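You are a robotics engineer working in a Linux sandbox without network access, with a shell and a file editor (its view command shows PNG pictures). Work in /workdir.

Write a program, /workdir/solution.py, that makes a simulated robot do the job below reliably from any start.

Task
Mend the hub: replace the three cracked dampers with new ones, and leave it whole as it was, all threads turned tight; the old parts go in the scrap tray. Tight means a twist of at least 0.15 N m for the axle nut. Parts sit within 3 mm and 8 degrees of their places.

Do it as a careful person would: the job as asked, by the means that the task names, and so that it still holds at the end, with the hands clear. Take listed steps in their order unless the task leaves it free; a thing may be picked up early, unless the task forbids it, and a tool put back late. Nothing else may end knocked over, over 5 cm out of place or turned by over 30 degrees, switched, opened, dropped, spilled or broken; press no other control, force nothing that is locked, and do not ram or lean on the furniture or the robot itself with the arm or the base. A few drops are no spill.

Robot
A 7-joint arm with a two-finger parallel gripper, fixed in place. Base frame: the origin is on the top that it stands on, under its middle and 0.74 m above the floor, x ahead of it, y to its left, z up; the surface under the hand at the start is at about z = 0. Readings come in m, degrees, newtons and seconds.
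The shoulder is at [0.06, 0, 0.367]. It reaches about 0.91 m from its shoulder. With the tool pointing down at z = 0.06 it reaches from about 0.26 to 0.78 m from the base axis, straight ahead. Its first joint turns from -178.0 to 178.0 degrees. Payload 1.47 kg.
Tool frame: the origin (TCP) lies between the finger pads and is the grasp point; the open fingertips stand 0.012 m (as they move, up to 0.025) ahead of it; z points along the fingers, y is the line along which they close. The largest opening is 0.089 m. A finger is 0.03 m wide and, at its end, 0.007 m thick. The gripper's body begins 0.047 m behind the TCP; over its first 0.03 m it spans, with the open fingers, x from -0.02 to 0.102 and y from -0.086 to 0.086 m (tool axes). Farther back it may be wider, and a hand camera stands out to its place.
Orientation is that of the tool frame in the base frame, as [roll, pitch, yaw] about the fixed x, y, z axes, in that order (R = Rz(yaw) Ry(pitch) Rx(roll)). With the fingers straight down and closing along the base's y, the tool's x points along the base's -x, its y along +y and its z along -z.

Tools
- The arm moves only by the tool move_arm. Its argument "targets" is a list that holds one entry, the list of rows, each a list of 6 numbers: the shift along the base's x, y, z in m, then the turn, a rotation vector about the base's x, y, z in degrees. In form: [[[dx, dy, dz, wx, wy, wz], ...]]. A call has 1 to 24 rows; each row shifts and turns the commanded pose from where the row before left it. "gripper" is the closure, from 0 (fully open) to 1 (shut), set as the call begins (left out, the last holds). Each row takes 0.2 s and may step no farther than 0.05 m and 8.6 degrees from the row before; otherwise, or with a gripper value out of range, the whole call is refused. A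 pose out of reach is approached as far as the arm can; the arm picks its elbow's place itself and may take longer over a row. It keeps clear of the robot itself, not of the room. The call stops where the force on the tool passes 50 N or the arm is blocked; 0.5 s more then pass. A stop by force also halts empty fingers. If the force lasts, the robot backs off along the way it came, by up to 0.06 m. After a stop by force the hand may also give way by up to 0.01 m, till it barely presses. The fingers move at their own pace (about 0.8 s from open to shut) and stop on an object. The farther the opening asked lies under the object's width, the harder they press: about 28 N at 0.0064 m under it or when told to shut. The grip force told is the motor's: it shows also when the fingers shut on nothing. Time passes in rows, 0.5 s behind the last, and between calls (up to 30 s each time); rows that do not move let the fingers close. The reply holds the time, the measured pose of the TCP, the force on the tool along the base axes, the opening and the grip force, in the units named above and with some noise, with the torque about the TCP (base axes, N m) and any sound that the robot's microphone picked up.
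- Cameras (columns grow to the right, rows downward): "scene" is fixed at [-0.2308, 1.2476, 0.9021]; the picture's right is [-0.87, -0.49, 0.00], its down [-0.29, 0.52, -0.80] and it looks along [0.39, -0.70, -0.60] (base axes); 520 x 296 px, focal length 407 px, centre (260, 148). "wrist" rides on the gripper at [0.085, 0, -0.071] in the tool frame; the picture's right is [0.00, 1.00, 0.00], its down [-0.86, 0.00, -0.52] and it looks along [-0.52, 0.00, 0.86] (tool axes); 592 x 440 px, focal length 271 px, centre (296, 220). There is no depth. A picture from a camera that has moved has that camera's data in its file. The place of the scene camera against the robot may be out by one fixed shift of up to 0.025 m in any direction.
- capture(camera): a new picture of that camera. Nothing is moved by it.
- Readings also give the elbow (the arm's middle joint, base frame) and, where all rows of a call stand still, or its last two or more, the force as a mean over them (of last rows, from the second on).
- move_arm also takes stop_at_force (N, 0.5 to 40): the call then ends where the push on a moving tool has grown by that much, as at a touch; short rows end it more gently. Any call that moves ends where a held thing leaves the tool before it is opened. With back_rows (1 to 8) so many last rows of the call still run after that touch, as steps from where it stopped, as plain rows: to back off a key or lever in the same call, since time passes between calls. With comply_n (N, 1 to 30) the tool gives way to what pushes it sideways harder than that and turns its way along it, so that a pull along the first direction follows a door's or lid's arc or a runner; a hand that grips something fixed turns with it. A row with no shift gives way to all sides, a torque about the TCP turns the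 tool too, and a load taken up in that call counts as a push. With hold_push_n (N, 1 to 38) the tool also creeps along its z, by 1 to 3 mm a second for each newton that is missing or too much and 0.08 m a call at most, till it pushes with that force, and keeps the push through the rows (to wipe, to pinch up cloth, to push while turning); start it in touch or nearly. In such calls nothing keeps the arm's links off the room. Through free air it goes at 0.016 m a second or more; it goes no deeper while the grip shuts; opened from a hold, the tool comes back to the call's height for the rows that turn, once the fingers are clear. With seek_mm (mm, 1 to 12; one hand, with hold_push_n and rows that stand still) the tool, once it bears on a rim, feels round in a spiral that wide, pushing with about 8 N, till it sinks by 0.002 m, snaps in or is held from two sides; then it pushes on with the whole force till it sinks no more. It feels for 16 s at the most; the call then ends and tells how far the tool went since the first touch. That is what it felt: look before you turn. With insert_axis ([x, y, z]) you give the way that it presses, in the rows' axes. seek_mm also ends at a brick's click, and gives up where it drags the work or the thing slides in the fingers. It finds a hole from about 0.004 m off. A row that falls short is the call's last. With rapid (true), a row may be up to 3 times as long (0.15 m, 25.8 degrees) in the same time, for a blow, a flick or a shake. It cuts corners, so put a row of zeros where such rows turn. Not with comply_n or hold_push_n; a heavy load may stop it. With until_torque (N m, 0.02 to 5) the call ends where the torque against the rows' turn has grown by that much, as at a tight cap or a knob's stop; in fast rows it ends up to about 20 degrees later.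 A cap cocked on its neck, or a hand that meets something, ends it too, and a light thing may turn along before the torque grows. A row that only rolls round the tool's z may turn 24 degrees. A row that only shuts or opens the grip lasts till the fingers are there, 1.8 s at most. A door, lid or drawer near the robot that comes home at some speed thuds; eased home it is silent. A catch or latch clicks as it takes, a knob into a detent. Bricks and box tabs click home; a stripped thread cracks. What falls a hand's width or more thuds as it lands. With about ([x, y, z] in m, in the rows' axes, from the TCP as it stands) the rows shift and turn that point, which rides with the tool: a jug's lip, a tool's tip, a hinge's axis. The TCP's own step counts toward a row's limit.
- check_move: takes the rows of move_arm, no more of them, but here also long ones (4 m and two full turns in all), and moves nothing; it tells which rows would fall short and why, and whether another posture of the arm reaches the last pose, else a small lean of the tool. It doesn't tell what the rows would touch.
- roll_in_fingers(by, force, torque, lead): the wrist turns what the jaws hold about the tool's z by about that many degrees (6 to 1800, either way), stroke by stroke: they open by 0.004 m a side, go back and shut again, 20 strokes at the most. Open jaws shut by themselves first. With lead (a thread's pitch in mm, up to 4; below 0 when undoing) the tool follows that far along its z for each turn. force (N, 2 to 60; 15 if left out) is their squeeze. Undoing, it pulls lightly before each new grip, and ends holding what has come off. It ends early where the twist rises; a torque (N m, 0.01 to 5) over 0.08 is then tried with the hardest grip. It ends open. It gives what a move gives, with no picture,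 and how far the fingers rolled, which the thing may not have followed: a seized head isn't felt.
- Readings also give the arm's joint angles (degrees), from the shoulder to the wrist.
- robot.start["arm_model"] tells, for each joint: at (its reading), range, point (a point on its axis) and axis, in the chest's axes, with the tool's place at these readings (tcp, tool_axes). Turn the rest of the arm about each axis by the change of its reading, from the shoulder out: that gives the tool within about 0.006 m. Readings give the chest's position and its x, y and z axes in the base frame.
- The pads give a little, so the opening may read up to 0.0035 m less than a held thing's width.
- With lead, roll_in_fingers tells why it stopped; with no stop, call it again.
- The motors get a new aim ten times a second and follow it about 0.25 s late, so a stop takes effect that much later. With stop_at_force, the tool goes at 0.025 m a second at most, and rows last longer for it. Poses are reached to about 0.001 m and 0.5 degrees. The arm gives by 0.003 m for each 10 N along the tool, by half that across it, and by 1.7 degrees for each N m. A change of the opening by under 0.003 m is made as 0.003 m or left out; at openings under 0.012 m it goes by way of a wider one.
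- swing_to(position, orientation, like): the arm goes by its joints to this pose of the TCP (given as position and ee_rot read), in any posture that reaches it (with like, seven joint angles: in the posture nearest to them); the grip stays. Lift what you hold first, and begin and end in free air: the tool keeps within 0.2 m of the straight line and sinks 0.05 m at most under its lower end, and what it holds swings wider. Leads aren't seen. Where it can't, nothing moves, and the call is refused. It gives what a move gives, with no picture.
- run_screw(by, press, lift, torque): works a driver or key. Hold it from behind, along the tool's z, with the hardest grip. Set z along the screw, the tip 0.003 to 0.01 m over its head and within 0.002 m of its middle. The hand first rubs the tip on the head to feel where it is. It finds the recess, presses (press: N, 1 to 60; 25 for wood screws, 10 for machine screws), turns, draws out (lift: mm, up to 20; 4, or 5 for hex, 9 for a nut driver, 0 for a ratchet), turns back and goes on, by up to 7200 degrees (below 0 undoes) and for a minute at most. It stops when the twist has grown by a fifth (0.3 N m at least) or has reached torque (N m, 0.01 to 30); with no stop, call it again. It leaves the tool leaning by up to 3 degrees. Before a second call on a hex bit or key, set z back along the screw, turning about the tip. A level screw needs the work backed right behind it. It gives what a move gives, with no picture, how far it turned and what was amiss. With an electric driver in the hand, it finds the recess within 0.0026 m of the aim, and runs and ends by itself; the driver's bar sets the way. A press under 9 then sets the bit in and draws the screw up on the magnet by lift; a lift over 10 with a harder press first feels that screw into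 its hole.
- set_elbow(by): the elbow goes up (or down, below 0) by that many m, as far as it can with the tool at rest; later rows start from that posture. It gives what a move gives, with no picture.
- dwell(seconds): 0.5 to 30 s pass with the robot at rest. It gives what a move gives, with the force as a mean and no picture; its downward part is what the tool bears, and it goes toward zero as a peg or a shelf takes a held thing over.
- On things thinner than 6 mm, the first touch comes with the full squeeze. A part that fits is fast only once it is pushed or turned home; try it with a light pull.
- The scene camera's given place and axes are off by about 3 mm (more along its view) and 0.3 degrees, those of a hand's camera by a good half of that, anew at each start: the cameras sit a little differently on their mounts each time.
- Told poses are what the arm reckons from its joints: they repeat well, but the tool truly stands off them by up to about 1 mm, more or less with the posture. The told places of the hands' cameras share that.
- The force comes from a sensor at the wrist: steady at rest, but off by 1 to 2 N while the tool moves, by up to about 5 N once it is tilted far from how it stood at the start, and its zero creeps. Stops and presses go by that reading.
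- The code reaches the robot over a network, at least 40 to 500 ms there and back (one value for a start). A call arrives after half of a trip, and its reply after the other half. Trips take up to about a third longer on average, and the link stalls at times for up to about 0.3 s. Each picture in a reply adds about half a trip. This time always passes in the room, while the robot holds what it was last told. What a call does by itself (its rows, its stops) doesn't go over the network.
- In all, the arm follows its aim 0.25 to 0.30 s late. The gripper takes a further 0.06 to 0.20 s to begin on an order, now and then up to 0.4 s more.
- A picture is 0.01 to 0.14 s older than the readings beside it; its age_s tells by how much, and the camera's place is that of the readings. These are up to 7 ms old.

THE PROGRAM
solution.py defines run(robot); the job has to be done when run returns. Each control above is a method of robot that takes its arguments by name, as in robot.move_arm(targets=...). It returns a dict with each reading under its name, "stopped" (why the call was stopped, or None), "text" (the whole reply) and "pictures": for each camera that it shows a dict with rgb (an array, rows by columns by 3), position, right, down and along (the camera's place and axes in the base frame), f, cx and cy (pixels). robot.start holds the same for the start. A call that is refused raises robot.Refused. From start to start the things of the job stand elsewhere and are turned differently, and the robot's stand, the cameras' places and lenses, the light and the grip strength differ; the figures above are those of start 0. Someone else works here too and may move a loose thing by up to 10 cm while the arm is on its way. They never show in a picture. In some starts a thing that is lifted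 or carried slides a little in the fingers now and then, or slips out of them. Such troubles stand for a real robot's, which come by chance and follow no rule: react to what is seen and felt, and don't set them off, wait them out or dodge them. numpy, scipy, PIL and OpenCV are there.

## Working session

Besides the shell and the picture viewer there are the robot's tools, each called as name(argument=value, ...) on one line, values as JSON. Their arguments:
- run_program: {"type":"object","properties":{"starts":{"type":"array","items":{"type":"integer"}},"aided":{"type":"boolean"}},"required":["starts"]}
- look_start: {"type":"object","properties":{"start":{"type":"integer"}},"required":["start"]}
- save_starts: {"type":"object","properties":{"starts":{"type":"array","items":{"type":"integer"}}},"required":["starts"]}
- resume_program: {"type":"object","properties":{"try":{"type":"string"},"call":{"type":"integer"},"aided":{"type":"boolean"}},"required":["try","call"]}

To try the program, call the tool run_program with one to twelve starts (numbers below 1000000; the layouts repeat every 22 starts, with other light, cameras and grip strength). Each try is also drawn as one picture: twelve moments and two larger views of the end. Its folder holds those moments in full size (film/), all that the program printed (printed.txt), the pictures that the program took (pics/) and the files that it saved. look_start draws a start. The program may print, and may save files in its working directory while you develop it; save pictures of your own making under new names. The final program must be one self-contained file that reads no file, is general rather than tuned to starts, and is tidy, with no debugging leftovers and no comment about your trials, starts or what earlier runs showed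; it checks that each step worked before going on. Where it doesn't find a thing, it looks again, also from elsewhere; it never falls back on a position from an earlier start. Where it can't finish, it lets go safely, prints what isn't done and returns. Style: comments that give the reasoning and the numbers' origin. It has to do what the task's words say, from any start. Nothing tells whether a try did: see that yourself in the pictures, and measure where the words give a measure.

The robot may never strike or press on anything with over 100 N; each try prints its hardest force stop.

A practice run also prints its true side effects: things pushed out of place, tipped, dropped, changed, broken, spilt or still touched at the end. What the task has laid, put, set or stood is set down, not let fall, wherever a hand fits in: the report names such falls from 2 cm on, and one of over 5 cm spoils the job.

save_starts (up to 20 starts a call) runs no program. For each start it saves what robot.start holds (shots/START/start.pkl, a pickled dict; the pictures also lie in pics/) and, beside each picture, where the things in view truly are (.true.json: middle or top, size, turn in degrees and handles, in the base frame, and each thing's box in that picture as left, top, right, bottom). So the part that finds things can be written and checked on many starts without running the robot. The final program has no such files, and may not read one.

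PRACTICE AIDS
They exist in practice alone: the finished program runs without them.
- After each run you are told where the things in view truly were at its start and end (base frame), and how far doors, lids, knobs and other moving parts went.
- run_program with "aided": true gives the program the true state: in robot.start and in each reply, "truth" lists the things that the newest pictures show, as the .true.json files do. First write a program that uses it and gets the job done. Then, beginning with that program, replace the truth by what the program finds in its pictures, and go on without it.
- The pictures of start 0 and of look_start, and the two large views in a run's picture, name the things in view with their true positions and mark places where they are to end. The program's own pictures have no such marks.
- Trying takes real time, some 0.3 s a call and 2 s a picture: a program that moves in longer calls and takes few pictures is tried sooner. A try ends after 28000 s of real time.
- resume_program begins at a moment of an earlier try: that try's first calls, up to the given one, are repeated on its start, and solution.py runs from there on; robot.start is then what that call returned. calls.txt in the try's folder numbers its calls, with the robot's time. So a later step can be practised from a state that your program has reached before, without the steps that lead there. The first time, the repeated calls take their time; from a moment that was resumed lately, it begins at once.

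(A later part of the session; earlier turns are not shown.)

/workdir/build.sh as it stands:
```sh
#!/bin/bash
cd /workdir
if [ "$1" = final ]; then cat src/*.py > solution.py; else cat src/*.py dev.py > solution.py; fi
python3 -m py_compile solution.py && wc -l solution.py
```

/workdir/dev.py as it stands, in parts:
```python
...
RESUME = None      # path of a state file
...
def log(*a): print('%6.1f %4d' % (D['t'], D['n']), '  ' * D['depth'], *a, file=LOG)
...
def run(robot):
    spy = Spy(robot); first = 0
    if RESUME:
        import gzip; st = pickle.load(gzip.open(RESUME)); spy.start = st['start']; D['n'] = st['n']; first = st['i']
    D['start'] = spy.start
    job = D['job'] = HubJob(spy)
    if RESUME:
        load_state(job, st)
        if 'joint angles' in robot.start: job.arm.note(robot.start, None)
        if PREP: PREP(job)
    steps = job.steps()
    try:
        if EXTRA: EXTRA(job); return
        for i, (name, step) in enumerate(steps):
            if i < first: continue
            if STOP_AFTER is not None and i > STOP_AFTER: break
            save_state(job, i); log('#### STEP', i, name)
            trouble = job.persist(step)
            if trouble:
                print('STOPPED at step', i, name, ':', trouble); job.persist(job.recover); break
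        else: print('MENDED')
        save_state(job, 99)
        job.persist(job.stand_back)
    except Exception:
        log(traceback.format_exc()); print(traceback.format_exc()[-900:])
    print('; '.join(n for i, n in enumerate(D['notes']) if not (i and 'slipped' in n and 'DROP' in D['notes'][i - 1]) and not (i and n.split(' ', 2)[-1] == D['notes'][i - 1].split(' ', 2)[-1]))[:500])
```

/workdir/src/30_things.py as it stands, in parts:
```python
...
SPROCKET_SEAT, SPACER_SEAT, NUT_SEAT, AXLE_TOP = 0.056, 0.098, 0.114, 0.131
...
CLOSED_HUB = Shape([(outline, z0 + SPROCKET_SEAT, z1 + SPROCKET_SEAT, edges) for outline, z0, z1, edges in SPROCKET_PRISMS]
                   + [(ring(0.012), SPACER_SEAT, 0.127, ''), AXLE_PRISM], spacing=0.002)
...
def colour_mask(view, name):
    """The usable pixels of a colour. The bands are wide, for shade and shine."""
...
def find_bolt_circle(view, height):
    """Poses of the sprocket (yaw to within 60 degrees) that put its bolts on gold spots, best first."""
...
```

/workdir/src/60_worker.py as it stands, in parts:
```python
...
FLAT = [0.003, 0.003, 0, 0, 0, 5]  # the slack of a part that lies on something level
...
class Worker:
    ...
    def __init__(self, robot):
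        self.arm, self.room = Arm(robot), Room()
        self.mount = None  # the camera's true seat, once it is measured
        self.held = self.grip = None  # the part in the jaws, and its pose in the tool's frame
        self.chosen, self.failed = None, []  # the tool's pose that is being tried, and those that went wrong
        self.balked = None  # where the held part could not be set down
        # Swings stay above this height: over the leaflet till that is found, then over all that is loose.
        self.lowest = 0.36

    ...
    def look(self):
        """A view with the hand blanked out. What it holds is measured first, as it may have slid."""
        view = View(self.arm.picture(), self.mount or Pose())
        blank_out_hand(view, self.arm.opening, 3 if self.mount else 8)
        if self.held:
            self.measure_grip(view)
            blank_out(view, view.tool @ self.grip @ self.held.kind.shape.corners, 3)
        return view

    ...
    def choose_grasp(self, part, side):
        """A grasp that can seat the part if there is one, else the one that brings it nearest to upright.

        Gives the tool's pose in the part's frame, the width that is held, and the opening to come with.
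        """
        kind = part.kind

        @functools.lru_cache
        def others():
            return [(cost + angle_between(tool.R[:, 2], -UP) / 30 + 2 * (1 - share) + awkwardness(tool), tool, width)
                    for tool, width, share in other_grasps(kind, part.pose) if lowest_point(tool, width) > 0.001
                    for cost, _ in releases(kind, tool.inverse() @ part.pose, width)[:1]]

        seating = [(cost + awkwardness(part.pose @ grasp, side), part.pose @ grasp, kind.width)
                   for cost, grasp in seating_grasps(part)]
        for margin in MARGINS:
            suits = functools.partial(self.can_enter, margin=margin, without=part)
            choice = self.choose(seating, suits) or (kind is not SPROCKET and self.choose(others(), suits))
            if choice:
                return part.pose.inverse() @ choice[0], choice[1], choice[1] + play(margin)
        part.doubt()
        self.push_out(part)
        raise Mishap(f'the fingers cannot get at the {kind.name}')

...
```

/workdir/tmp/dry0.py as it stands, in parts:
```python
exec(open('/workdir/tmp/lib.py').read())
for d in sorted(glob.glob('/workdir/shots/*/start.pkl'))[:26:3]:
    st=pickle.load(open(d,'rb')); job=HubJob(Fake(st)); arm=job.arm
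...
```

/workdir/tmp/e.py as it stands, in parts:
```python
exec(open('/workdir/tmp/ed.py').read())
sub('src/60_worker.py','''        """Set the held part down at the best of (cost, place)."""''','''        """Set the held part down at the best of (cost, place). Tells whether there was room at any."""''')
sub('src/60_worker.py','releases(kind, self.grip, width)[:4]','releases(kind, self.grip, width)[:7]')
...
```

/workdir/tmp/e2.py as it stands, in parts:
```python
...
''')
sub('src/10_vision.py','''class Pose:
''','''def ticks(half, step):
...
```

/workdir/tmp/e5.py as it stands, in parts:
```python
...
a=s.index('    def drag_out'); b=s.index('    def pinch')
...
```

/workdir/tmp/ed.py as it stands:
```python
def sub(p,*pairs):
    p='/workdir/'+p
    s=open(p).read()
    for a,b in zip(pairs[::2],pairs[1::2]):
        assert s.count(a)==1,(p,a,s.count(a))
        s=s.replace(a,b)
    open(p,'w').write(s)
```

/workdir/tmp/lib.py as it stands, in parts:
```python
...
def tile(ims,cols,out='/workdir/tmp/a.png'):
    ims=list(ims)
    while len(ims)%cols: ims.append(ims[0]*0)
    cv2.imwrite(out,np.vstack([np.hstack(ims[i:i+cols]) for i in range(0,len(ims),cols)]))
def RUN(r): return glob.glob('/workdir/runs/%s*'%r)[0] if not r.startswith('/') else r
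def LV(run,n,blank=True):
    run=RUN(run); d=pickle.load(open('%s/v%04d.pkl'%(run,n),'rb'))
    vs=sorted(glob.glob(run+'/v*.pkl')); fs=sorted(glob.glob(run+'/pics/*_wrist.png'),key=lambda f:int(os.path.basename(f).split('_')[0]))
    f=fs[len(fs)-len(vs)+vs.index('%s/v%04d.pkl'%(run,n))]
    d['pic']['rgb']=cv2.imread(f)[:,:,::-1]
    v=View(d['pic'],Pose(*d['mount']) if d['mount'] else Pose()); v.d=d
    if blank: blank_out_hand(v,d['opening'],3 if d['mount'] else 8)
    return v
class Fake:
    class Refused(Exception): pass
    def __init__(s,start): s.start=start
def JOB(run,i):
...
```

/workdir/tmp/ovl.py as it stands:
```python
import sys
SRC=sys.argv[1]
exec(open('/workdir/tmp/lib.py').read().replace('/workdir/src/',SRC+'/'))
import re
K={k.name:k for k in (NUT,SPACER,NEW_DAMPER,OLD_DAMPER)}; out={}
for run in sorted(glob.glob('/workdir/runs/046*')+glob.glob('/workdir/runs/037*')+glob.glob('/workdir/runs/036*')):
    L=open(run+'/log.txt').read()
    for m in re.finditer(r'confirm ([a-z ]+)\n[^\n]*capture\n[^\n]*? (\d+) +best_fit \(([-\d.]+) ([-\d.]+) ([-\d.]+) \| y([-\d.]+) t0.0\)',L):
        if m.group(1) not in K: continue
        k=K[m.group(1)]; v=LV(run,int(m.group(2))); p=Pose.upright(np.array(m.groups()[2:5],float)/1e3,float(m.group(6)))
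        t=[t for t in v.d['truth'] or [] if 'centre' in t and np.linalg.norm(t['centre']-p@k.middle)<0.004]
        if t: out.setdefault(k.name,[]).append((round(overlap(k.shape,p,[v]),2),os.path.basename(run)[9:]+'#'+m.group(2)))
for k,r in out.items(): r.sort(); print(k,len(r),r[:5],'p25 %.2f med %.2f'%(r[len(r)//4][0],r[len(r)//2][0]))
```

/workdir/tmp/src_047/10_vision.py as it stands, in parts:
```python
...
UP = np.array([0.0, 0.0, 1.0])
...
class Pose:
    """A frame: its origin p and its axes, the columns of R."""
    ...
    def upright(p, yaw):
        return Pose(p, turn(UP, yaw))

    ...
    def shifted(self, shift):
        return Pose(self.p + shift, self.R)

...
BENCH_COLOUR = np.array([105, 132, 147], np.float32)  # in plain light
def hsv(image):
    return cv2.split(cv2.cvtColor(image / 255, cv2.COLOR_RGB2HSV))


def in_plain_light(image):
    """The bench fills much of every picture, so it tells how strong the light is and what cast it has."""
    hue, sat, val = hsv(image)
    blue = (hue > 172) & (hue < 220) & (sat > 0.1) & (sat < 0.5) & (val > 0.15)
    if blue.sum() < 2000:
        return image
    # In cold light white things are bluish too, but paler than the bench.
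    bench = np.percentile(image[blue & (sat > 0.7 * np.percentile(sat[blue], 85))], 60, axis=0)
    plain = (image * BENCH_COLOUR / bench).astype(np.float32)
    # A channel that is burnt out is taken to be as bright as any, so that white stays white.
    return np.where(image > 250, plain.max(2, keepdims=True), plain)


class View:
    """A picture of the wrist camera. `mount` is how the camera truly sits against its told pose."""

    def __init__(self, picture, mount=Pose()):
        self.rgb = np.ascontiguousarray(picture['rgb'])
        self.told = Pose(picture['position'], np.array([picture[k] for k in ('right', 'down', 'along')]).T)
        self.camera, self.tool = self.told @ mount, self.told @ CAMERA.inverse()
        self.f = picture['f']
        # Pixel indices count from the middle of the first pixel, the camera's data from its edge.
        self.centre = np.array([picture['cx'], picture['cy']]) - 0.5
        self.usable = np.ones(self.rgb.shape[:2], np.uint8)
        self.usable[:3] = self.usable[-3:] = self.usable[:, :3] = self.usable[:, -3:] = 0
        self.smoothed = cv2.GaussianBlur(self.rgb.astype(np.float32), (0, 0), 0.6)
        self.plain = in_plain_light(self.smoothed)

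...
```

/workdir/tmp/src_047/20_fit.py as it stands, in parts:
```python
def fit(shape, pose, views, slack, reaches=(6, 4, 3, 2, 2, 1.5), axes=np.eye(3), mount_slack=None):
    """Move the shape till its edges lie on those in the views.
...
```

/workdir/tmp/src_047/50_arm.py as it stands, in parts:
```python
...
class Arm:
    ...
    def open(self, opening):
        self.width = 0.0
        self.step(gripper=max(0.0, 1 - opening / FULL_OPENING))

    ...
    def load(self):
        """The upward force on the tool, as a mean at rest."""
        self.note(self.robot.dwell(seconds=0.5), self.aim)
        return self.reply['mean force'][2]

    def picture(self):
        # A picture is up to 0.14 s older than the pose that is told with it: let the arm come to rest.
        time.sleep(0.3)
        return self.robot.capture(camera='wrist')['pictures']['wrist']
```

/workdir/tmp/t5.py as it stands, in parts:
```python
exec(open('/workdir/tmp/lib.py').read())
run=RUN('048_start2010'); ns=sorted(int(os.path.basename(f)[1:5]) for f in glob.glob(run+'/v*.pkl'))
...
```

View /workdir/tmp/a.png

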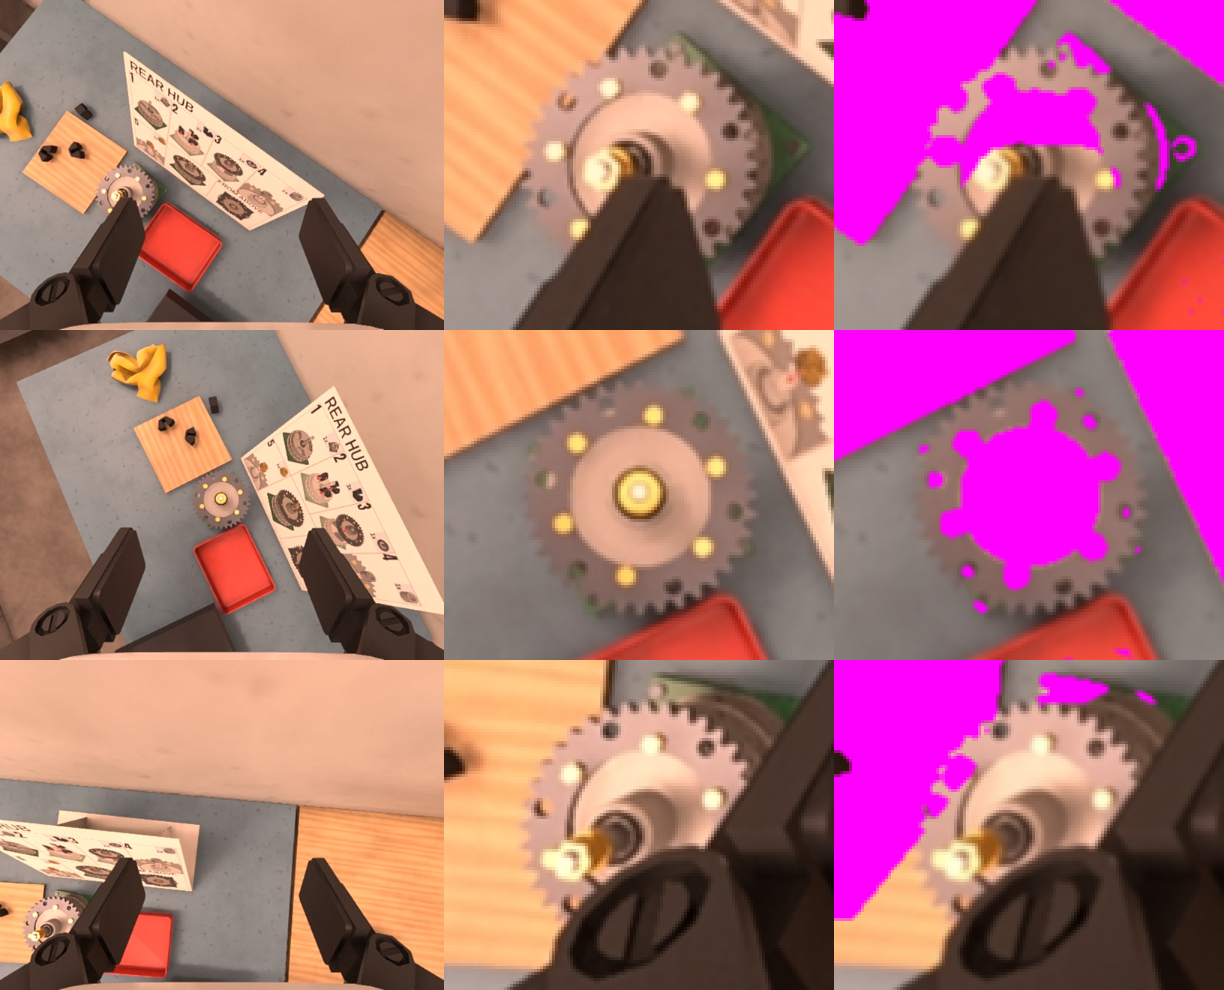

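save_starts(starts=[2010,3001,3002,3003,3004,3005,3006,3007,3008,3009,3010,3011,3012,3013,3014,3015,3016,3017,3018,3019])

```text
shots/2010: start.pkl, pics/000_scene.true.json, pics/000_wrist.true.json
shots/3001: start.pkl, pics/000_scene.true.json, pics/000_wrist.true.json
shots/3002: start.pkl, pics/000_scene.true.json, pics/000_wrist.true.json
shots/3003: start.pkl, pics/000_scene.true.json, pics/000_wrist.true.json
shots/3004: start.pkl, pics/000_scene.true.json, pics/000_wrist.true.json
shots/3005: start.pkl, pics/000_scene.true.json, pics/000_wrist.true.json
shots/3006: start.pkl, pics/000_scene.true.json, pics/000_wrist.true.json
shots/3007: start.pkl, pics/000_scene.true.json, pics/000_wrist.true.json
shots/3008: start.pkl, pics/000_scene.true.json, pics/000_wrist.true.json
shots/3009: start.pkl, pics/000_scene.true.json, pics/000_wrist.true.json
shots/3010: start.pkl, pics/000_scene.true.json, pics/000_wrist.true.json
shots/3011: start.pkl, pics/000_scene.true.json, pics/000_wrist.true.json
shots/3012: start.pkl, pics/000_scene.true.json, pics/000_wrist.true.json
shots/3013: start.pkl, pics/000_scene.true.json, pics/000_wrist.true.json
shots/3014: start.pkl, pics/000_scene.true.json, pics/000_wrist.true.json
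shots/3015: start.pkl, pics/000_scene.true.json, pics/000_wrist.true.json
shots/3016: start.pkl, pics/000_scene.true.json, pics/000_wrist.true.json
shots/3017: start.pkl, pics/000_scene.true.json, pics/000_wrist.true.json
shots/3018: start.pkl, pics/000_scene.true.json, pics/000_wrist.true.json
shots/3019: start.pkl, pics/000_scene.true.json, pics/000_wrist.true.json
```

save_starts(starts=[3020,3021,3022,3023,3024,3025,3026,3027,3028,3029,3030,3031,3032,3033,3034,3035,3036,3037,3038,3039])

```text
shots/3020: start.pkl, pics/000_scene.true.json, pics/000_wrist.true.json
shots/3021: start.pkl, pics/000_scene.true.json, pics/000_wrist.true.json
shots/3022: start.pkl, pics/000_scene.true.json, pics/000_wrist.true.json
shots/3023: start.pkl, pics/000_scene.true.json, pics/000_wrist.true.json
shots/3024: start.pkl, pics/000_scene.true.json, pics/000_wrist.true.json
shots/3025: start.pkl, pics/000_scene.true.json, pics/000_wrist.true.json
shots/3026: start.pkl, pics/000_scene.true.json, pics/000_wrist.true.json
shots/3027: start.pkl, pics/000_scene.true.json, pics/000_wrist.true.json
shots/3028: start.pkl, pics/000_scene.true.json, pics/000_wrist.true.json
shots/3029: start.pkl, pics/000_scene.true.json, pics/000_wrist.true.json
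shots/3030: start.pkl, pics/000_scene.true.json, pics/000_wrist.true.json
shots/3031: start.pkl, pics/000_scene.true.json, pics/000_wrist.true.json
shots/3032: start.pkl, pics/000_scene.true.json, pics/000_wrist.true.json
shots/3033: start.pkl, pics/000_scene.true.json, pics/000_wrist.true.json
shots/3034: start.pkl, pics/000_scene.true.json, pics/000_wrist.true.json
shots/3035: start.pkl, pics/000_scene.true.json, pics/000_wrist.true.json
shots/3036: start.pkl, pics/000_scene.true.json, pics/000_wrist.true.json
shots/3037: start.pkl, pics/000_scene.true.json, pics/000_wrist.true.json
shots/3038: start.pkl, pics/000_scene.true.json, pics/000_wrist.true.json
shots/3039: start.pkl, pics/000_scene.true.json, pics/000_wrist.true.json
```

save_starts(starts=[3040,3041,3042,3043,3044,3045,3046,3047,3048,3049,3050,3051,3052,3053,3054,3055,3056,3057,3058,3059])

```text
shots/3040: start.pkl, pics/000_scene.true.json, pics/000_wrist.true.json
shots/3041: start.pkl, pics/000_scene.true.json, pics/000_wrist.true.json
shots/3042: start.pkl, pics/000_scene.true.json, pics/000_wrist.true.json
shots/3043: start.pkl, pics/000_scene.true.json, pics/000_wrist.true.json
shots/3044: start.pkl, pics/000_scene.true.json, pics/000_wrist.true.json
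shots/3045: start.pkl, pics/000_scene.true.json, pics/000_wrist.true.json
shots/3046: start.pkl, pics/000_scene.true.json, pics/000_wrist.true.json
shots/3047: start.pkl, pics/000_scene.true.json, pics/000_wrist.true.json
shots/3048: start.pkl, pics/000_scene.true.json, pics/000_wrist.true.json
shots/3049: start.pkl, pics/000_scene.true.json, pics/000_wrist.true.json
shots/3050: start.pkl, pics/000_scene.true.json, pics/000_wrist.true.json
shots/3051: start.pkl, pics/000_scene.true.json, pics/000_wrist.true.json
shots/3052: start.pkl, pics/000_scene.true.json, pics/000_wrist.true.json
shots/3053: start.pkl, pics/000_scene.true.json, pics/000_wrist.true.json
shots/3054: start.pkl, pics/000_scene.true.json, pics/000_wrist.true.json
shots/3055: start.pkl, pics/000_scene.true.json, pics/000_wrist.true.json
shots/3056: start.pkl, pics/000_scene.true.json, pics/000_wrist.true.json
shots/3057: start.pkl, pics/000_scene.true.json, pics/000_wrist.true.json
shots/3058: start.pkl, pics/000_scene.true.json, pics/000_wrist.true.json
shots/3059: start.pkl, pics/000_scene.true.json, pics/000_wrist.true.json
```

save_starts(starts=[3060,3061,3062,3063,3064,3065,3066,3067,3068,3069,3070,3071,3072,3073,3074,3075,3076,3077,3078,3079])

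```text
shots/3060: start.pkl, pics/000_scene.true.json, pics/000_wrist.true.json
shots/3061: start.pkl, pics/000_scene.true.json, pics/000_wrist.true.json
shots/3062: start.pkl, pics/000_scene.true.json, pics/000_wrist.true.json
shots/3063: start.pkl, pics/000_scene.true.json, pics/000_wrist.true.json
shots/3064: start.pkl, pics/000_scene.true.json, pics/000_wrist.true.json
shots/3065: start.pkl, pics/000_scene.true.json, pics/000_wrist.true.json
shots/3066: start.pkl, pics/000_scene.true.json, pics/000_wrist.true.json
shots/3067: start.pkl, pics/000_scene.true.json, pics/000_wrist.true.json
shots/3068: start.pkl, pics/000_scene.true.json, pics/000_wrist.true.json
shots/3069: start.pkl, pics/000_scene.true.json, pics/000_wrist.true.json
shots/3070: start.pkl, pics/000_scene.true.json, pics/000_wrist.true.json
shots/3071: start.pkl, pics/000_scene.true.json, pics/000_wrist.true.json
shots/3072: start.pkl, pics/000_scene.true.json, pics/000_wrist.true.json
shots/3073: start.pkl, pics/000_scene.true.json, pics/000_wrist.true.json
shots/3074: start.pkl, pics/000_scene.true.json, pics/000_wrist.true.json
shots/3075: start.pkl, pics/000_scene.true.json, pics/000_wrist.true.json
shots/3076: start.pkl, pics/000_scene.true.json, pics/000_wrist.true.json
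shots/3077: start.pkl, pics/000_scene.true.json, pics/000_wrist.true.json
shots/3078: start.pkl, pics/000_scene.true.json, pics/000_wrist.true.json
shots/3079: start.pkl, pics/000_scene.true.json, pics/000_wrist.true.json
```

save_starts(starts=[3080,3081,3082,3083,3084,3085,3086,3087,3088,3089,3090,3091,3092,3093,3094,3095,3096,3097,3098,3099])

```text
shots/3080: start.pkl, pics/000_scene.true.json, pics/000_wrist.true.json
shots/3081: start.pkl, pics/000_scene.true.json, pics/000_wrist.true.json
shots/3082: start.pkl, pics/000_scene.true.json, pics/000_wrist.true.json
shots/3083: start.pkl, pics/000_scene.true.json, pics/000_wrist.true.json
shots/3084: start.pkl, pics/000_scene.true.json, pics/000_wrist.true.json
shots/3085: start.pkl, pics/000_scene.true.json, pics/000_wrist.true.json
shots/3086: start.pkl, pics/000_scene.true.json, pics/000_wrist.true.json
shots/3087: start.pkl, pics/000_scene.true.json, pics/000_wrist.true.json
shots/3088: start.pkl, pics/000_scene.true.json, pics/000_wrist.true.json
shots/3089: start.pkl, pics/000_scene.true.json, pics/000_wrist.true.json
shots/3090: start.pkl, pics/000_scene.true.json, pics/000_wrist.true.json
shots/3091: start.pkl, pics/000_scene.true.json, pics/000_wrist.true.json
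shots/3092: start.pkl, pics/000_scene.true.json, pics/000_wrist.true.json
shots/3093: start.pkl, pics/000_scene.true.json, pics/000_wrist.true.json
shots/3094: start.pkl, pics/000_scene.true.json, pics/000_wrist.true.json
shots/3095: start.pkl, pics/000_scene.true.json, pics/000_wrist.true.json
shots/3096: start.pkl, pics/000_scene.true.json, pics/000_wrist.true.json
shots/3097: start.pkl, pics/000_scene.true.json, pics/000_wrist.true.json
shots/3098: start.pkl, pics/000_scene.true.json, pics/000_wrist.true.json
shots/3099: start.pkl, pics/000_scene.true.json, pics/000_wrist.true.json
```

save_starts(starts=[3100,3101,3102,3103,3104,3105,3106,3107,3108,3109,3110,3111,3112,3113,3114,3115,3116,3117,3118,3119])

```text
shots/3100: start.pkl, pics/000_scene.true.json, pics/000_wrist.true.json
shots/3101: start.pkl, pics/000_scene.true.json, pics/000_wrist.true.json
shots/3102: start.pkl, pics/000_scene.true.json, pics/000_wrist.true.json
shots/3103: start.pkl, pics/000_scene.true.json, pics/000_wrist.true.json
shots/3104: start.pkl, pics/000_scene.true.json, pics/000_wrist.true.json
shots/3105: start.pkl, pics/000_scene.true.json, pics/000_wrist.true.json
shots/3106: start.pkl, pics/000_scene.true.json, pics/000_wrist.true.json
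shots/3107: start.pkl, pics/000_scene.true.json, pics/000_wrist.true.json
shots/3108: start.pkl, pics/000_scene.true.json, pics/000_wrist.true.json
shots/3109: start.pkl, pics/000_scene.true.json, pics/000_wrist.true.json
shots/3110: start.pkl, pics/000_scene.true.json, pics/000_wrist.true.json
shots/3111: start.pkl, pics/000_scene.true.json, pics/000_wrist.true.json
shots/3112: start.pkl, pics/000_scene.true.json, pics/000_wrist.true.json
shots/3113: start.pkl, pics/000_scene.true.json, pics/000_wrist.true.json
shots/3114: start.pkl, pics/000_scene.true.json, pics/000_wrist.true.json
shots/3115: start.pkl, pics/000_scene.true.json, pics/000_wrist.true.json
shots/3116: start.pkl, pics/000_scene.true.json, pics/000_wrist.true.json
shots/3117: start.pkl, pics/000_scene.true.json, pics/000_wrist.true.json
shots/3118: start.pkl, pics/000_scene.true.json, pics/000_wrist.true.json
shots/3119: start.pkl, pics/000_scene.true.json, pics/000_wrist.true.json
```

save_starts(starts=[3120,3121,3122,3123,3124,3125,3126,3127,3128,3129,3130,3131,3132,3133,3134,3135,3136,3137,3138,3139])

```text
shots/3120: start.pkl, pics/000_scene.true.json, pics/000_wrist.true.json
shots/3121: start.pkl, pics/000_scene.true.json, pics/000_wrist.true.json
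shots/3122: start.pkl, pics/000_scene.true.json, pics/000_wrist.true.json
shots/3123: start.pkl, pics/000_scene.true.json, pics/000_wrist.true.json
shots/3124: start.pkl, pics/000_scene.true.json, pics/000_wrist.true.json
shots/3125: start.pkl, pics/000_scene.true.json, pics/000_wrist.true.json
shots/3126: start.pkl, pics/000_scene.true.json, pics/000_wrist.true.json
shots/3127: start.pkl, pics/000_scene.true.json, pics/000_wrist.true.json
shots/3128: start.pkl, pics/000_scene.true.json, pics/000_wrist.true.json
shots/3129: start.pkl, pics/000_scene.true.json, pics/000_wrist.true.json
shots/3130: start.pkl, pics/000_scene.true.json, pics/000_wrist.true.json
shots/3131: start.pkl, pics/000_scene.true.json, pics/000_wrist.true.json
shots/3132: start.pkl, pics/000_scene.true.json, pics/000_wrist.true.json
shots/3133: start.pkl, pics/000_scene.true.json, pics/000_wrist.true.json
shots/3134: start.pkl, pics/000_scene.true.json, pics/000_wrist.true.json
shots/3135: start.pkl, pics/000_scene.true.json, pics/000_wrist.true.json
shots/3136: start.pkl, pics/000_scene.true.json, pics/000_wrist.true.json
shots/3137: start.pkl, pics/000_scene.true.json, pics/000_wrist.true.json
shots/3138: start.pkl, pics/000_scene.true.json, pics/000_wrist.true.json
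shots/3139: start.pkl, pics/000_scene.true.json, pics/000_wrist.true.json
```

save_starts(starts=[3140,3141,3142,3143,3144,3145,3146,3147,3148,3149,3150,3151,3152,3153,3154,3155,3156,3157,3158,3159])

```text
shots/3140: start.pkl, pics/000_scene.true.json, pics/000_wrist.true.json
shots/3141: start.pkl, pics/000_scene.true.json, pics/000_wrist.true.json
shots/3142: start.pkl, pics/000_scene.true.json, pics/000_wrist.true.json
shots/3143: start.pkl, pics/000_scene.true.json, pics/000_wrist.true.json
shots/3144: start.pkl, pics/000_scene.true.json, pics/000_wrist.true.json
shots/3145: start.pkl, pics/000_scene.true.json, pics/000_wrist.true.json
shots/3146: start.pkl, pics/000_scene.true.json, pics/000_wrist.true.json
shots/3147: start.pkl, pics/000_scene.true.json, pics/000_wrist.true.json
shots/3148: start.pkl, pics/000_scene.true.json, pics/000_wrist.true.json
shots/3149: start.pkl, pics/000_scene.true.json, pics/000_wrist.true.json
shots/3150: start.pkl, pics/000_scene.true.json, pics/000_wrist.true.json
shots/3151: start.pkl, pics/000_scene.true.json, pics/000_wrist.true.json
shots/3152: start.pkl, pics/000_scene.true.json, pics/000_wrist.true.json
shots/3153: start.pkl, pics/000_scene.true.json, pics/000_wrist.true.json
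shots/3154: start.pkl, pics/000_scene.true.json, pics/000_wrist.true.json
shots/3155: start.pkl, pics/000_scene.true.json, pics/000_wrist.true.json
shots/3156: start.pkl, pics/000_scene.true.json, pics/000_wrist.true.json
shots/3157: start.pkl, pics/000_scene.true.json, pics/000_wrist.true.json
shots/3158: start.pkl, pics/000_scene.true.json, pics/000_wrist.true.json
shots/3159: start.pkl, pics/000_scene.true.json, pics/000_wrist.true.json
```

```bash
cd /workdir && cat > tmp/t6.py <<'E'
exec(open('/workdir/tmp/lib.py').read())
R=[]
for f in glob.glob('shots/*/start.pkl'):
    s=int(f.split('/')[1]); p=pickle.load(open(f,'rb'))['pictures']['wrist']; im=cv2.GaussianBlur(p['rgb'].astype('f4'),(0,0),2)
    px=im[::2,::2].reshape(-1,3); px=px[(px.max(1)>0.5*np.median(px.max(1)))&(px.max(1)<250)]
    b=np.log((px[:,2]+1)/(px[:,0]+1)); top=np.percentile(b,95); sel=b>top-0.1
    c=np.median(px[sel],0); R.append((s,*c,np.log(c[2]/c[0]),np.log(c[1]/np.sqrt(c[0]*c[2])),sel.sum()/im[::2,::2,0].size,(p['rgb'].max(2)>250).mean(),np.std((p['rgb']-cv2.GaussianBlur(p['rgb'].astype('f4'),(0,0),1))[::2,::2][im[::2,::2,2]>im[::2,::2,0]-5].clip(-12,12))))
R=np.array(R); np.save('tmp/casts.npy',R); print(len(R))
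for k,n in ((2,'G'),(4,'B/R'),(5,'green'),(6,'share'),(7,'burnt'),(8,'noise')):
    o=R[np.argsort(R[:,k])]; print(n,[(int(r[0]),round(float(r[k]),2)) for r in o[:6]],round(np.median(R[:,k]),2),[(int(r[0]),round(float(r[k]),2)) for r in o[-6:]])
sel=[]
for k,sg in ((4,1),(4,-1),(5,1),(5,-1),(2,1),(2,-1)): sel+=list(R[np.argsort(sg*R[:,k])][:4,0].astype(int))
ims=[]
for s in sel:
    im=cv2.resize(pickle.load(open('shots/%d/start.pkl'%s,'rb'))['pictures']['wrist']['rgb'][:,:,::-1],(200,149),interpolation=cv2.INTER_AREA); cv2.putText(im,str(s),(2,144),0,0.5,(0,255,0)); ims.append(im)
tile(ims,4)
E
python3 tmp/t6.py
```

```text
286
G [(3052, 92.99), (3077, 96.0), (1082, 96.5), (3135, 98.9), (1010, 99.99), (3095, 100.52)] 126.35 [(3063, 160.36), (3142, 160.66), (1020, 165.95), (10, 166.02), (1024, 166.32), (3041, 182.8)]
B/R [(2010, -0.1), (1050, 0.19), (1001, 0.19), (3021, 0.21), (1099, 0.22), (3064, 0.22)] 0.35 [(1063, 0.49), (1082, 0.5), (3005, 0.51), (1012, 0.52), (3033, 0.52), (1039, 0.55)]
green [(2010, -0.01), (1070, 0.03), (3068, 0.04), (6, 0.04), (3081, 0.04), (3020, 0.04)] 0.07 [(1005, 0.09), (1033, 0.09), (1015, 0.1), (1003, 0.1), (3147, 0.1), (3150, 0.1)]
share [(3055, 0.19), (13, 0.21), (3110, 0.21), (3044, 0.22), (1086, 0.22), (2010, 0.24)] 0.35 [(1090, 0.48), (3036, 0.49), (3089, 0.5), (1048, 0.51), (3026, 0.51), (3102, 0.52)]
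burnt [(1014, 0.0), (3157, 0.0), (1060, 0.0), (3062, 0.0), (3012, 0.0), (12, 0.0)] 0.0 [(1067, 0.1), (3144, 0.1), (1020, 0.11), (3019, 0.16), (2010, 0.22), (3041, 0.22)]
noise [(1094, 1.44), (3149, 1.51), (3140, 1.56), (1076, 1.72), (3018, 1.76), (1001, 1.78)] nan [(16, 4.39), (1091, 4.46), (1098, 4.47), (3054, 4.54), (13, 4.63), (2010, nan)]
numpy/_core/_methods.py:222: RuntimeWarning: Degrees of freedom <= 0 for slice
  ret = _var(a, axis=axis, dtype=dtype, out=out, ddof=ddof,
numpy/_core/_methods.py:180: RuntimeWarning: invalid value encountered in divide
  arrmean = um.true_divide(arrmean, div, out=arrmean,
numpy/_core/_methods.py:214: RuntimeWarning: invalid value encountered in divide
  ret = ret.dtype.type(ret / rcount)
```

View /workdir/tmp/a.png

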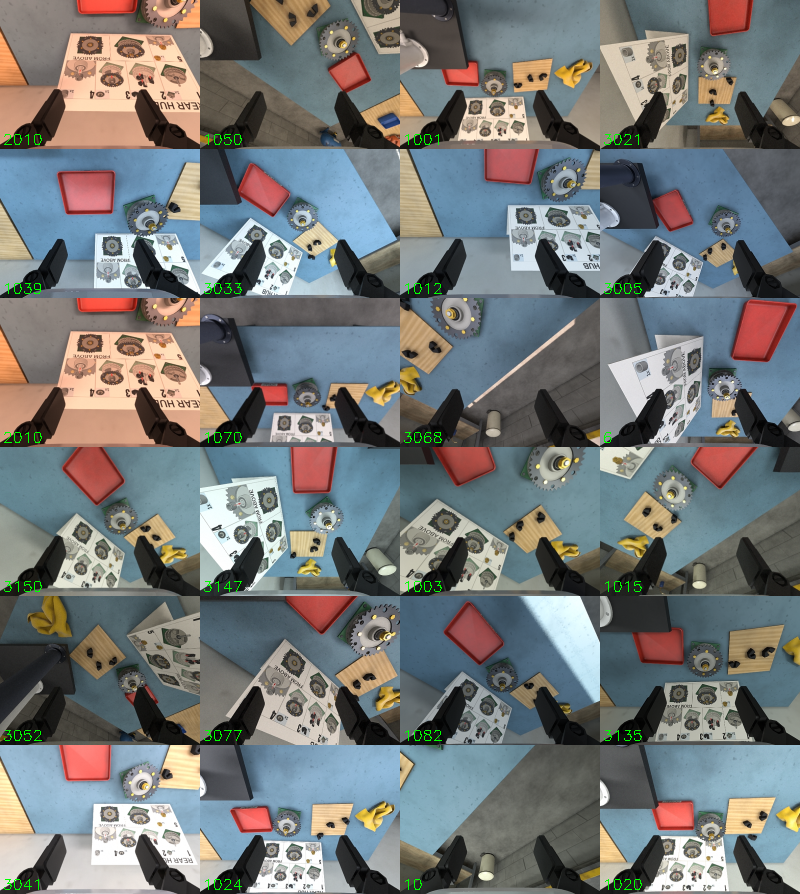

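```bash
cd /workdir && python3 - <<'E'
exec(open('/workdir/tmp/ed.py').read())
sub('src/10_vision.py','''def in_plain_light(image):
    """The bench fills much of every picture, so it tells how strong the light is and what cast it has."""
    hue, sat, val = hsv(image)
    blue = (hue > 172) & (hue < 220) & (sat > 0.1) & (sat < 0.5) & (val > 0.15)
    if blue.sum() < 2000:
        return image
    # In cold light white things are bluish too, but paler than the bench.
    bench = np.percentile(image[blue & (sat > 0.7 * np.percentile(sat[blue], 85))], 60, axis=0)
    plain = (image * BENCH_COLOUR / bench).astype(np.float32)
''','''def colour_cast(picture):
    """The camera's gain in each channel, from a picture of the bench: under any cast that is the bluest big thing."""
    pixels = cv2.blur(picture['rgb'].astype(np.float32), (5, 5)).reshape(-1, 3) + 1
    brightness = pixels.max(1)
    pixels = pixels[(brightness > np.median(brightness) / 2) & (brightness < 250)]
    blueness = pixels[:, 2] / pixels[:, 0]
    gains = np.median(pixels[blueness > 0.9 * np.percentile(blueness, 95)], axis=0) / BENCH_COLOUR
    return gains / gains.mean()


def in_plain_light(image, cast):
    """The bench fills much of most pictures, so it tells how strong the light is there and what cast is left."""
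    hue, sat, val = hsv(image / cast)
    blue = (hue > 172) & (hue < 220) & (sat > 0.1) & (sat < 0.5) & (val > 0.15)
    if blue.sum() > 2000:
        # In cold light white things are bluish too, but paler than the bench.
        cast = np.percentile(image[blue & (sat > 0.7 * np.percentile(sat[blue], 85))], 60, axis=0) / BENCH_COLOUR
    plain = (image / cast).astype(np.float32)
''')
sub('src/10_vision.py','def __init__(self, picture, mount=Pose()):','def __init__(self, picture, cast, mount):')
sub('src/10_vision.py','in_plain_light(self.smoothed)','in_plain_light(self.smoothed, cast)')
sub('src/60_worker.py','View(self.arm.picture(), self.mount or Pose())','View(self.arm.picture(), self.cast, self.mount or Pose())')
sub('src/60_worker.py','''        self.mount = None  # the camera's true seat''','''        self.cast = colour_cast(robot.start['pictures']['wrist'])
        self.mount = None  # the camera's true seat''')
sub('tmp/lib.py',"v=View(d['pic'],Pose(*d['mount']) if d['mount'] else Pose()); v.d=d","v=View(d['pic'],*([CAST(run)] if 'colour_cast' in globals() else []),Pose(*d['mount']) if d['mount'] else Pose()); v.d=d")
sub('tmp/lib.py',"def LV(run","""@functools.lru_cache
def CAST(run):
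    fs=sorted(glob.glob(run+'/pics/*_wrist.png'),key=lambda f:int(os.path.basename(f).split('_')[0]))
    return colour_cast(dict(rgb=cv2.imread(fs[0])[:,:,::-1]))
def LV(run""")
sub('tmp/lib.py',"def __init__(s,start): s.start=start","def __init__(s,start): s.start={'pictures':{'wrist':{'rgb':np.full((9,9,3),(105,132,147),'u1')}},**start}")
sub('dev.py',"spy.start = st['start'];","spy.start = {**st['start'], 'pictures': {'wrist': {'rgb': cv2.imread(os.path.dirname(RESUME) + '/pics/000_wrist.png')[:, :, ::-1]}}};")
E
ls runs/048_start2010/pics | head -3
cat > tmp/t5.py <<'E'
exec(open('/workdir/tmp/lib.py').read())
run=RUN('048_start2010'); ns=sorted(int(os.path.basename(f)[1:5]) for f in glob.glob(run+'/v*.pkl'))
hub=Pose.upright([0.266,0.447,0],-5); ims=[]; print(CAST(run)); vs=[]
COL=dict(blue=(200,120,0),red=(0,0,255),wood=(60,120,180),white=(255,255,255),gold=(0,255,255),black=(255,0,255),brown=(0,255,0))
for n in ns[:9]:
    v=LV(run,n); vs.append(v); c=find_bolt_circle(v,SPROCKET_SEAT); r=[fit(CLOSED_HUB,p.shifted(-SPROCKET_SEAT*UP),[v],FLAT) for p in c[:1]]
    print(n,len(c),[(x[0].p.round(3),round(x[1],2)) for x in r],end=' | ')
    if len(ims)<3:
        b=np.clip(v.plain[:,:,::-1],0,255).astype('u1'); a=b*0; w=b.copy(); w[colour_mask(v,'warm')]=(255,0,255)
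        for k,c in COL.items(): a[colour_mask(v,k)]=c
        ims.append(np.hstack([cv2.resize(x,(444,330),interpolation=cv2.INTER_AREA) for x in (b,a,w)]))
tile(ims,1)
for f in (find_tray,find_board,find_leaflet): p,s=f(vs[:4],hub.p,0.45); print(p.p,p.yaw,s)
E
python3 tmp/t5.py
```

```text
000_scene.json
000_scene.png
000_wrist.json
[1.25287    0.9386659  0.80846417]
3 1 [(array([0.439, 0.403, 0.   ]), 0.21)] | 5 7 [(array([0.266, 0.448, 0.   ]), 0.69)] | 7 0 [] | 9 3 [(array([0.267, 0.448, 0.   ]), 0.7)] | 11 0 [] | 13 0 [] | 15 0 [] | 17 6 [(array([0.267, 0.448, 0.   ]), 0.67)] | 19 1 [(array([0.444, 0.266, 0.   ]), 0.23)] | [0.2205 0.2615 0.    ] 91.45 0.96558535
[0.235  0.6515 0.    ] 1.7999999999999998 0.83138484
[0.369 0.328 0.   ] -90.9 0.75857204
```

View /workdir/tmp/a.png

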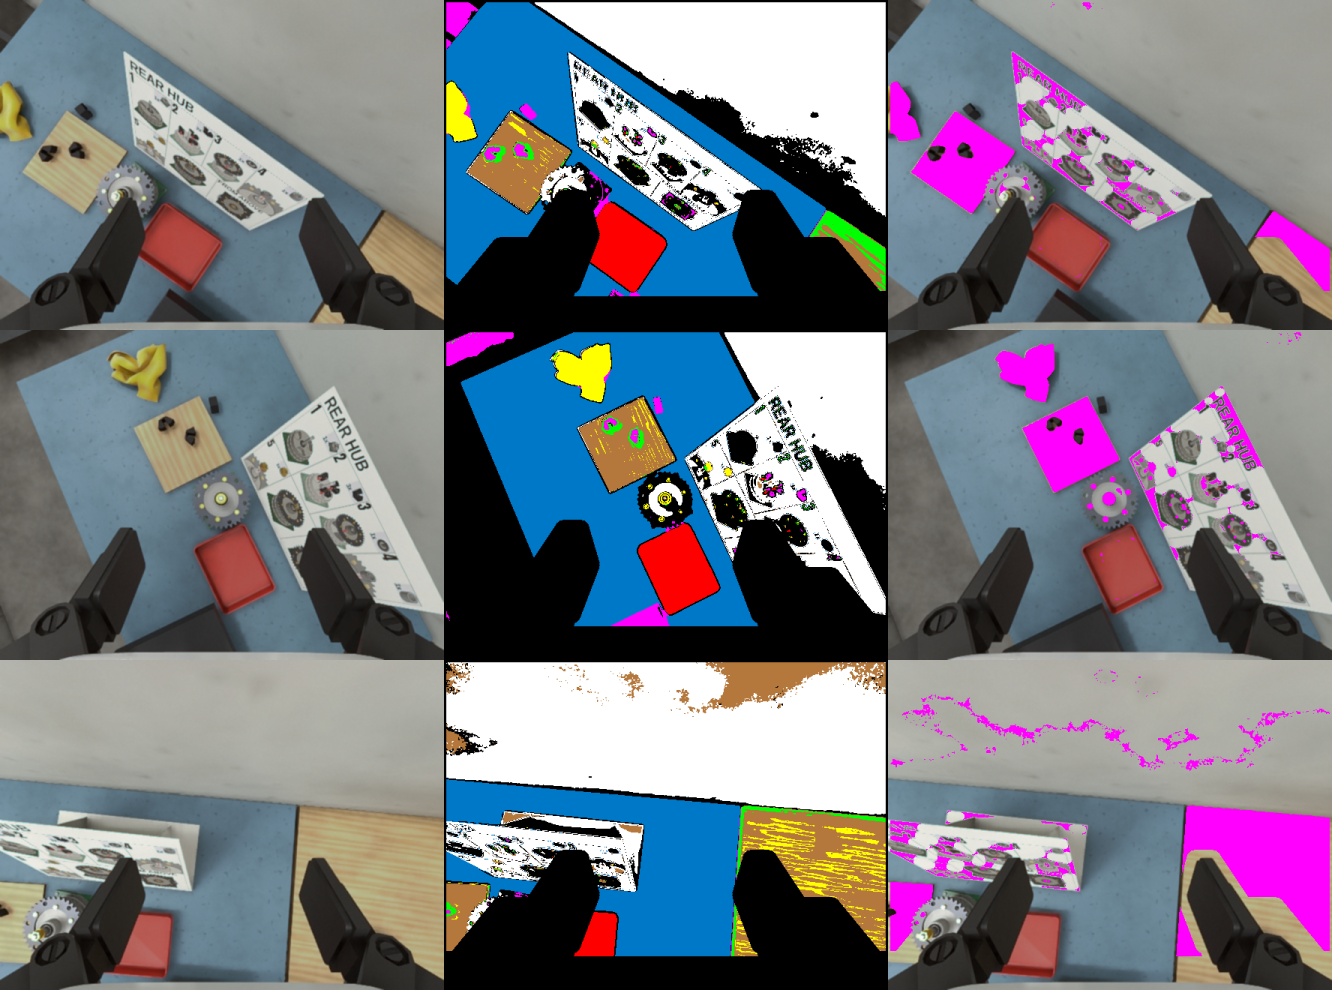

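```bash
cd /workdir && python3 - <<'E'
import numpy as np
R=np.load('tmp/casts.npy'); R=R[R[:,0]>=3000]
Z=np.abs((R[:,[2,4,5,7,8]]-np.median(R[:,[2,4,5,7,8]],0))/R[:,[2,4,5,7,8]].std(0)); z=np.linalg.norm(Z,axis=1)
print([(l,int(R[(R[:,0]%22==l)][z[R[:,0]%22==l].argmax(),0]),round(float(z[R[:,0]%22==l].max()),1)) for l in range(22)])
E
(time python3 tmp/ovl.py /workdir/tmp/src_047) 2>&1 | tail -12 | cut -c1-200;  python3 tmp/ovl.py /workdir/src 2>&1 | tail -8 | cut -c1-200; ./build.sh
```

```text
[(0, 3080, 4.0), (1, 3147, 5.1), (2, 3060, 3.6), (3, 3149, 2.7), (4, 3150, 2.8), (5, 3041, 8.9), (6, 3020, 2.7), (7, 3043, 2.8), (8, 3154, 2.5), (9, 3133, 2.5), (10, 3156, 2.2), (11, 3135, 2.6), (12, 3158, 4.2), (13, 3115, 3.5), (14, 3050, 3.6), (15, 3139, 2.6), (16, 3118, 2.7), (17, 3053, 2.4), (18, 3098, 3.3), (19, 3033, 4.2), (20, 3144, 5.1), (21, 3057, 2.2)]
axle nut 48 [(0.85, '1039#121'), (0.85, '1081#101'), (0.85, '1081#338'), (0.87, '1063#320'), (0.88, '1084#107')] p25 0.91 med 0.93
spacer 42 [(1.0, '1020#141'), (1.0, '1020#379'), (1.0, '1024#137'), (1.0, '1039#138'), (1.0, '1039#580')] p25 1.00 med 1.00
cracked damper 66 [(0.73, '1063#197'), (0.85, '1082#281'), (0.86, '50#222'), (0.88, '1084#250'), (0.88, '58#258')] p25 0.93 med 0.97
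new damper 137 [(0.87, '64#272'), (0.88, '1081#261'), (0.88, '56#253'), (0.9, '1024#270'), (0.9, '1063#238')] p25 0.94 med 0.96

real	0m13.533s
user	0m12.459s
sys	0m0.436s
axle nut 48 [(0.85, '1039#121'), (0.87, '1063#320'), (0.88, '1084#107'), (0.89, '1084#348'), (0.89, '69#107')] p25 0.92 med 0.93
spacer 42 [(1.0, '1020#141'), (1.0, '1020#379'), (1.0, '1024#137'), (1.0, '1039#138'), (1.0, '1039#580')] p25 1.00 med 1.00
cracked damper 66 [(0.73, '1063#197'), (0.85, '1082#281'), (0.86, '50#222'), (0.88, '1084#250'), (0.88, '58#258')] p25 0.93 med 0.97
new damper 137 [(0.87, '64#272'), (0.88, '1081#261'), (0.88, '56#253'), (0.9, '1024#270'), (0.9, '1063#238')] p25 0.94 med 0.96
2111 solution.py
```

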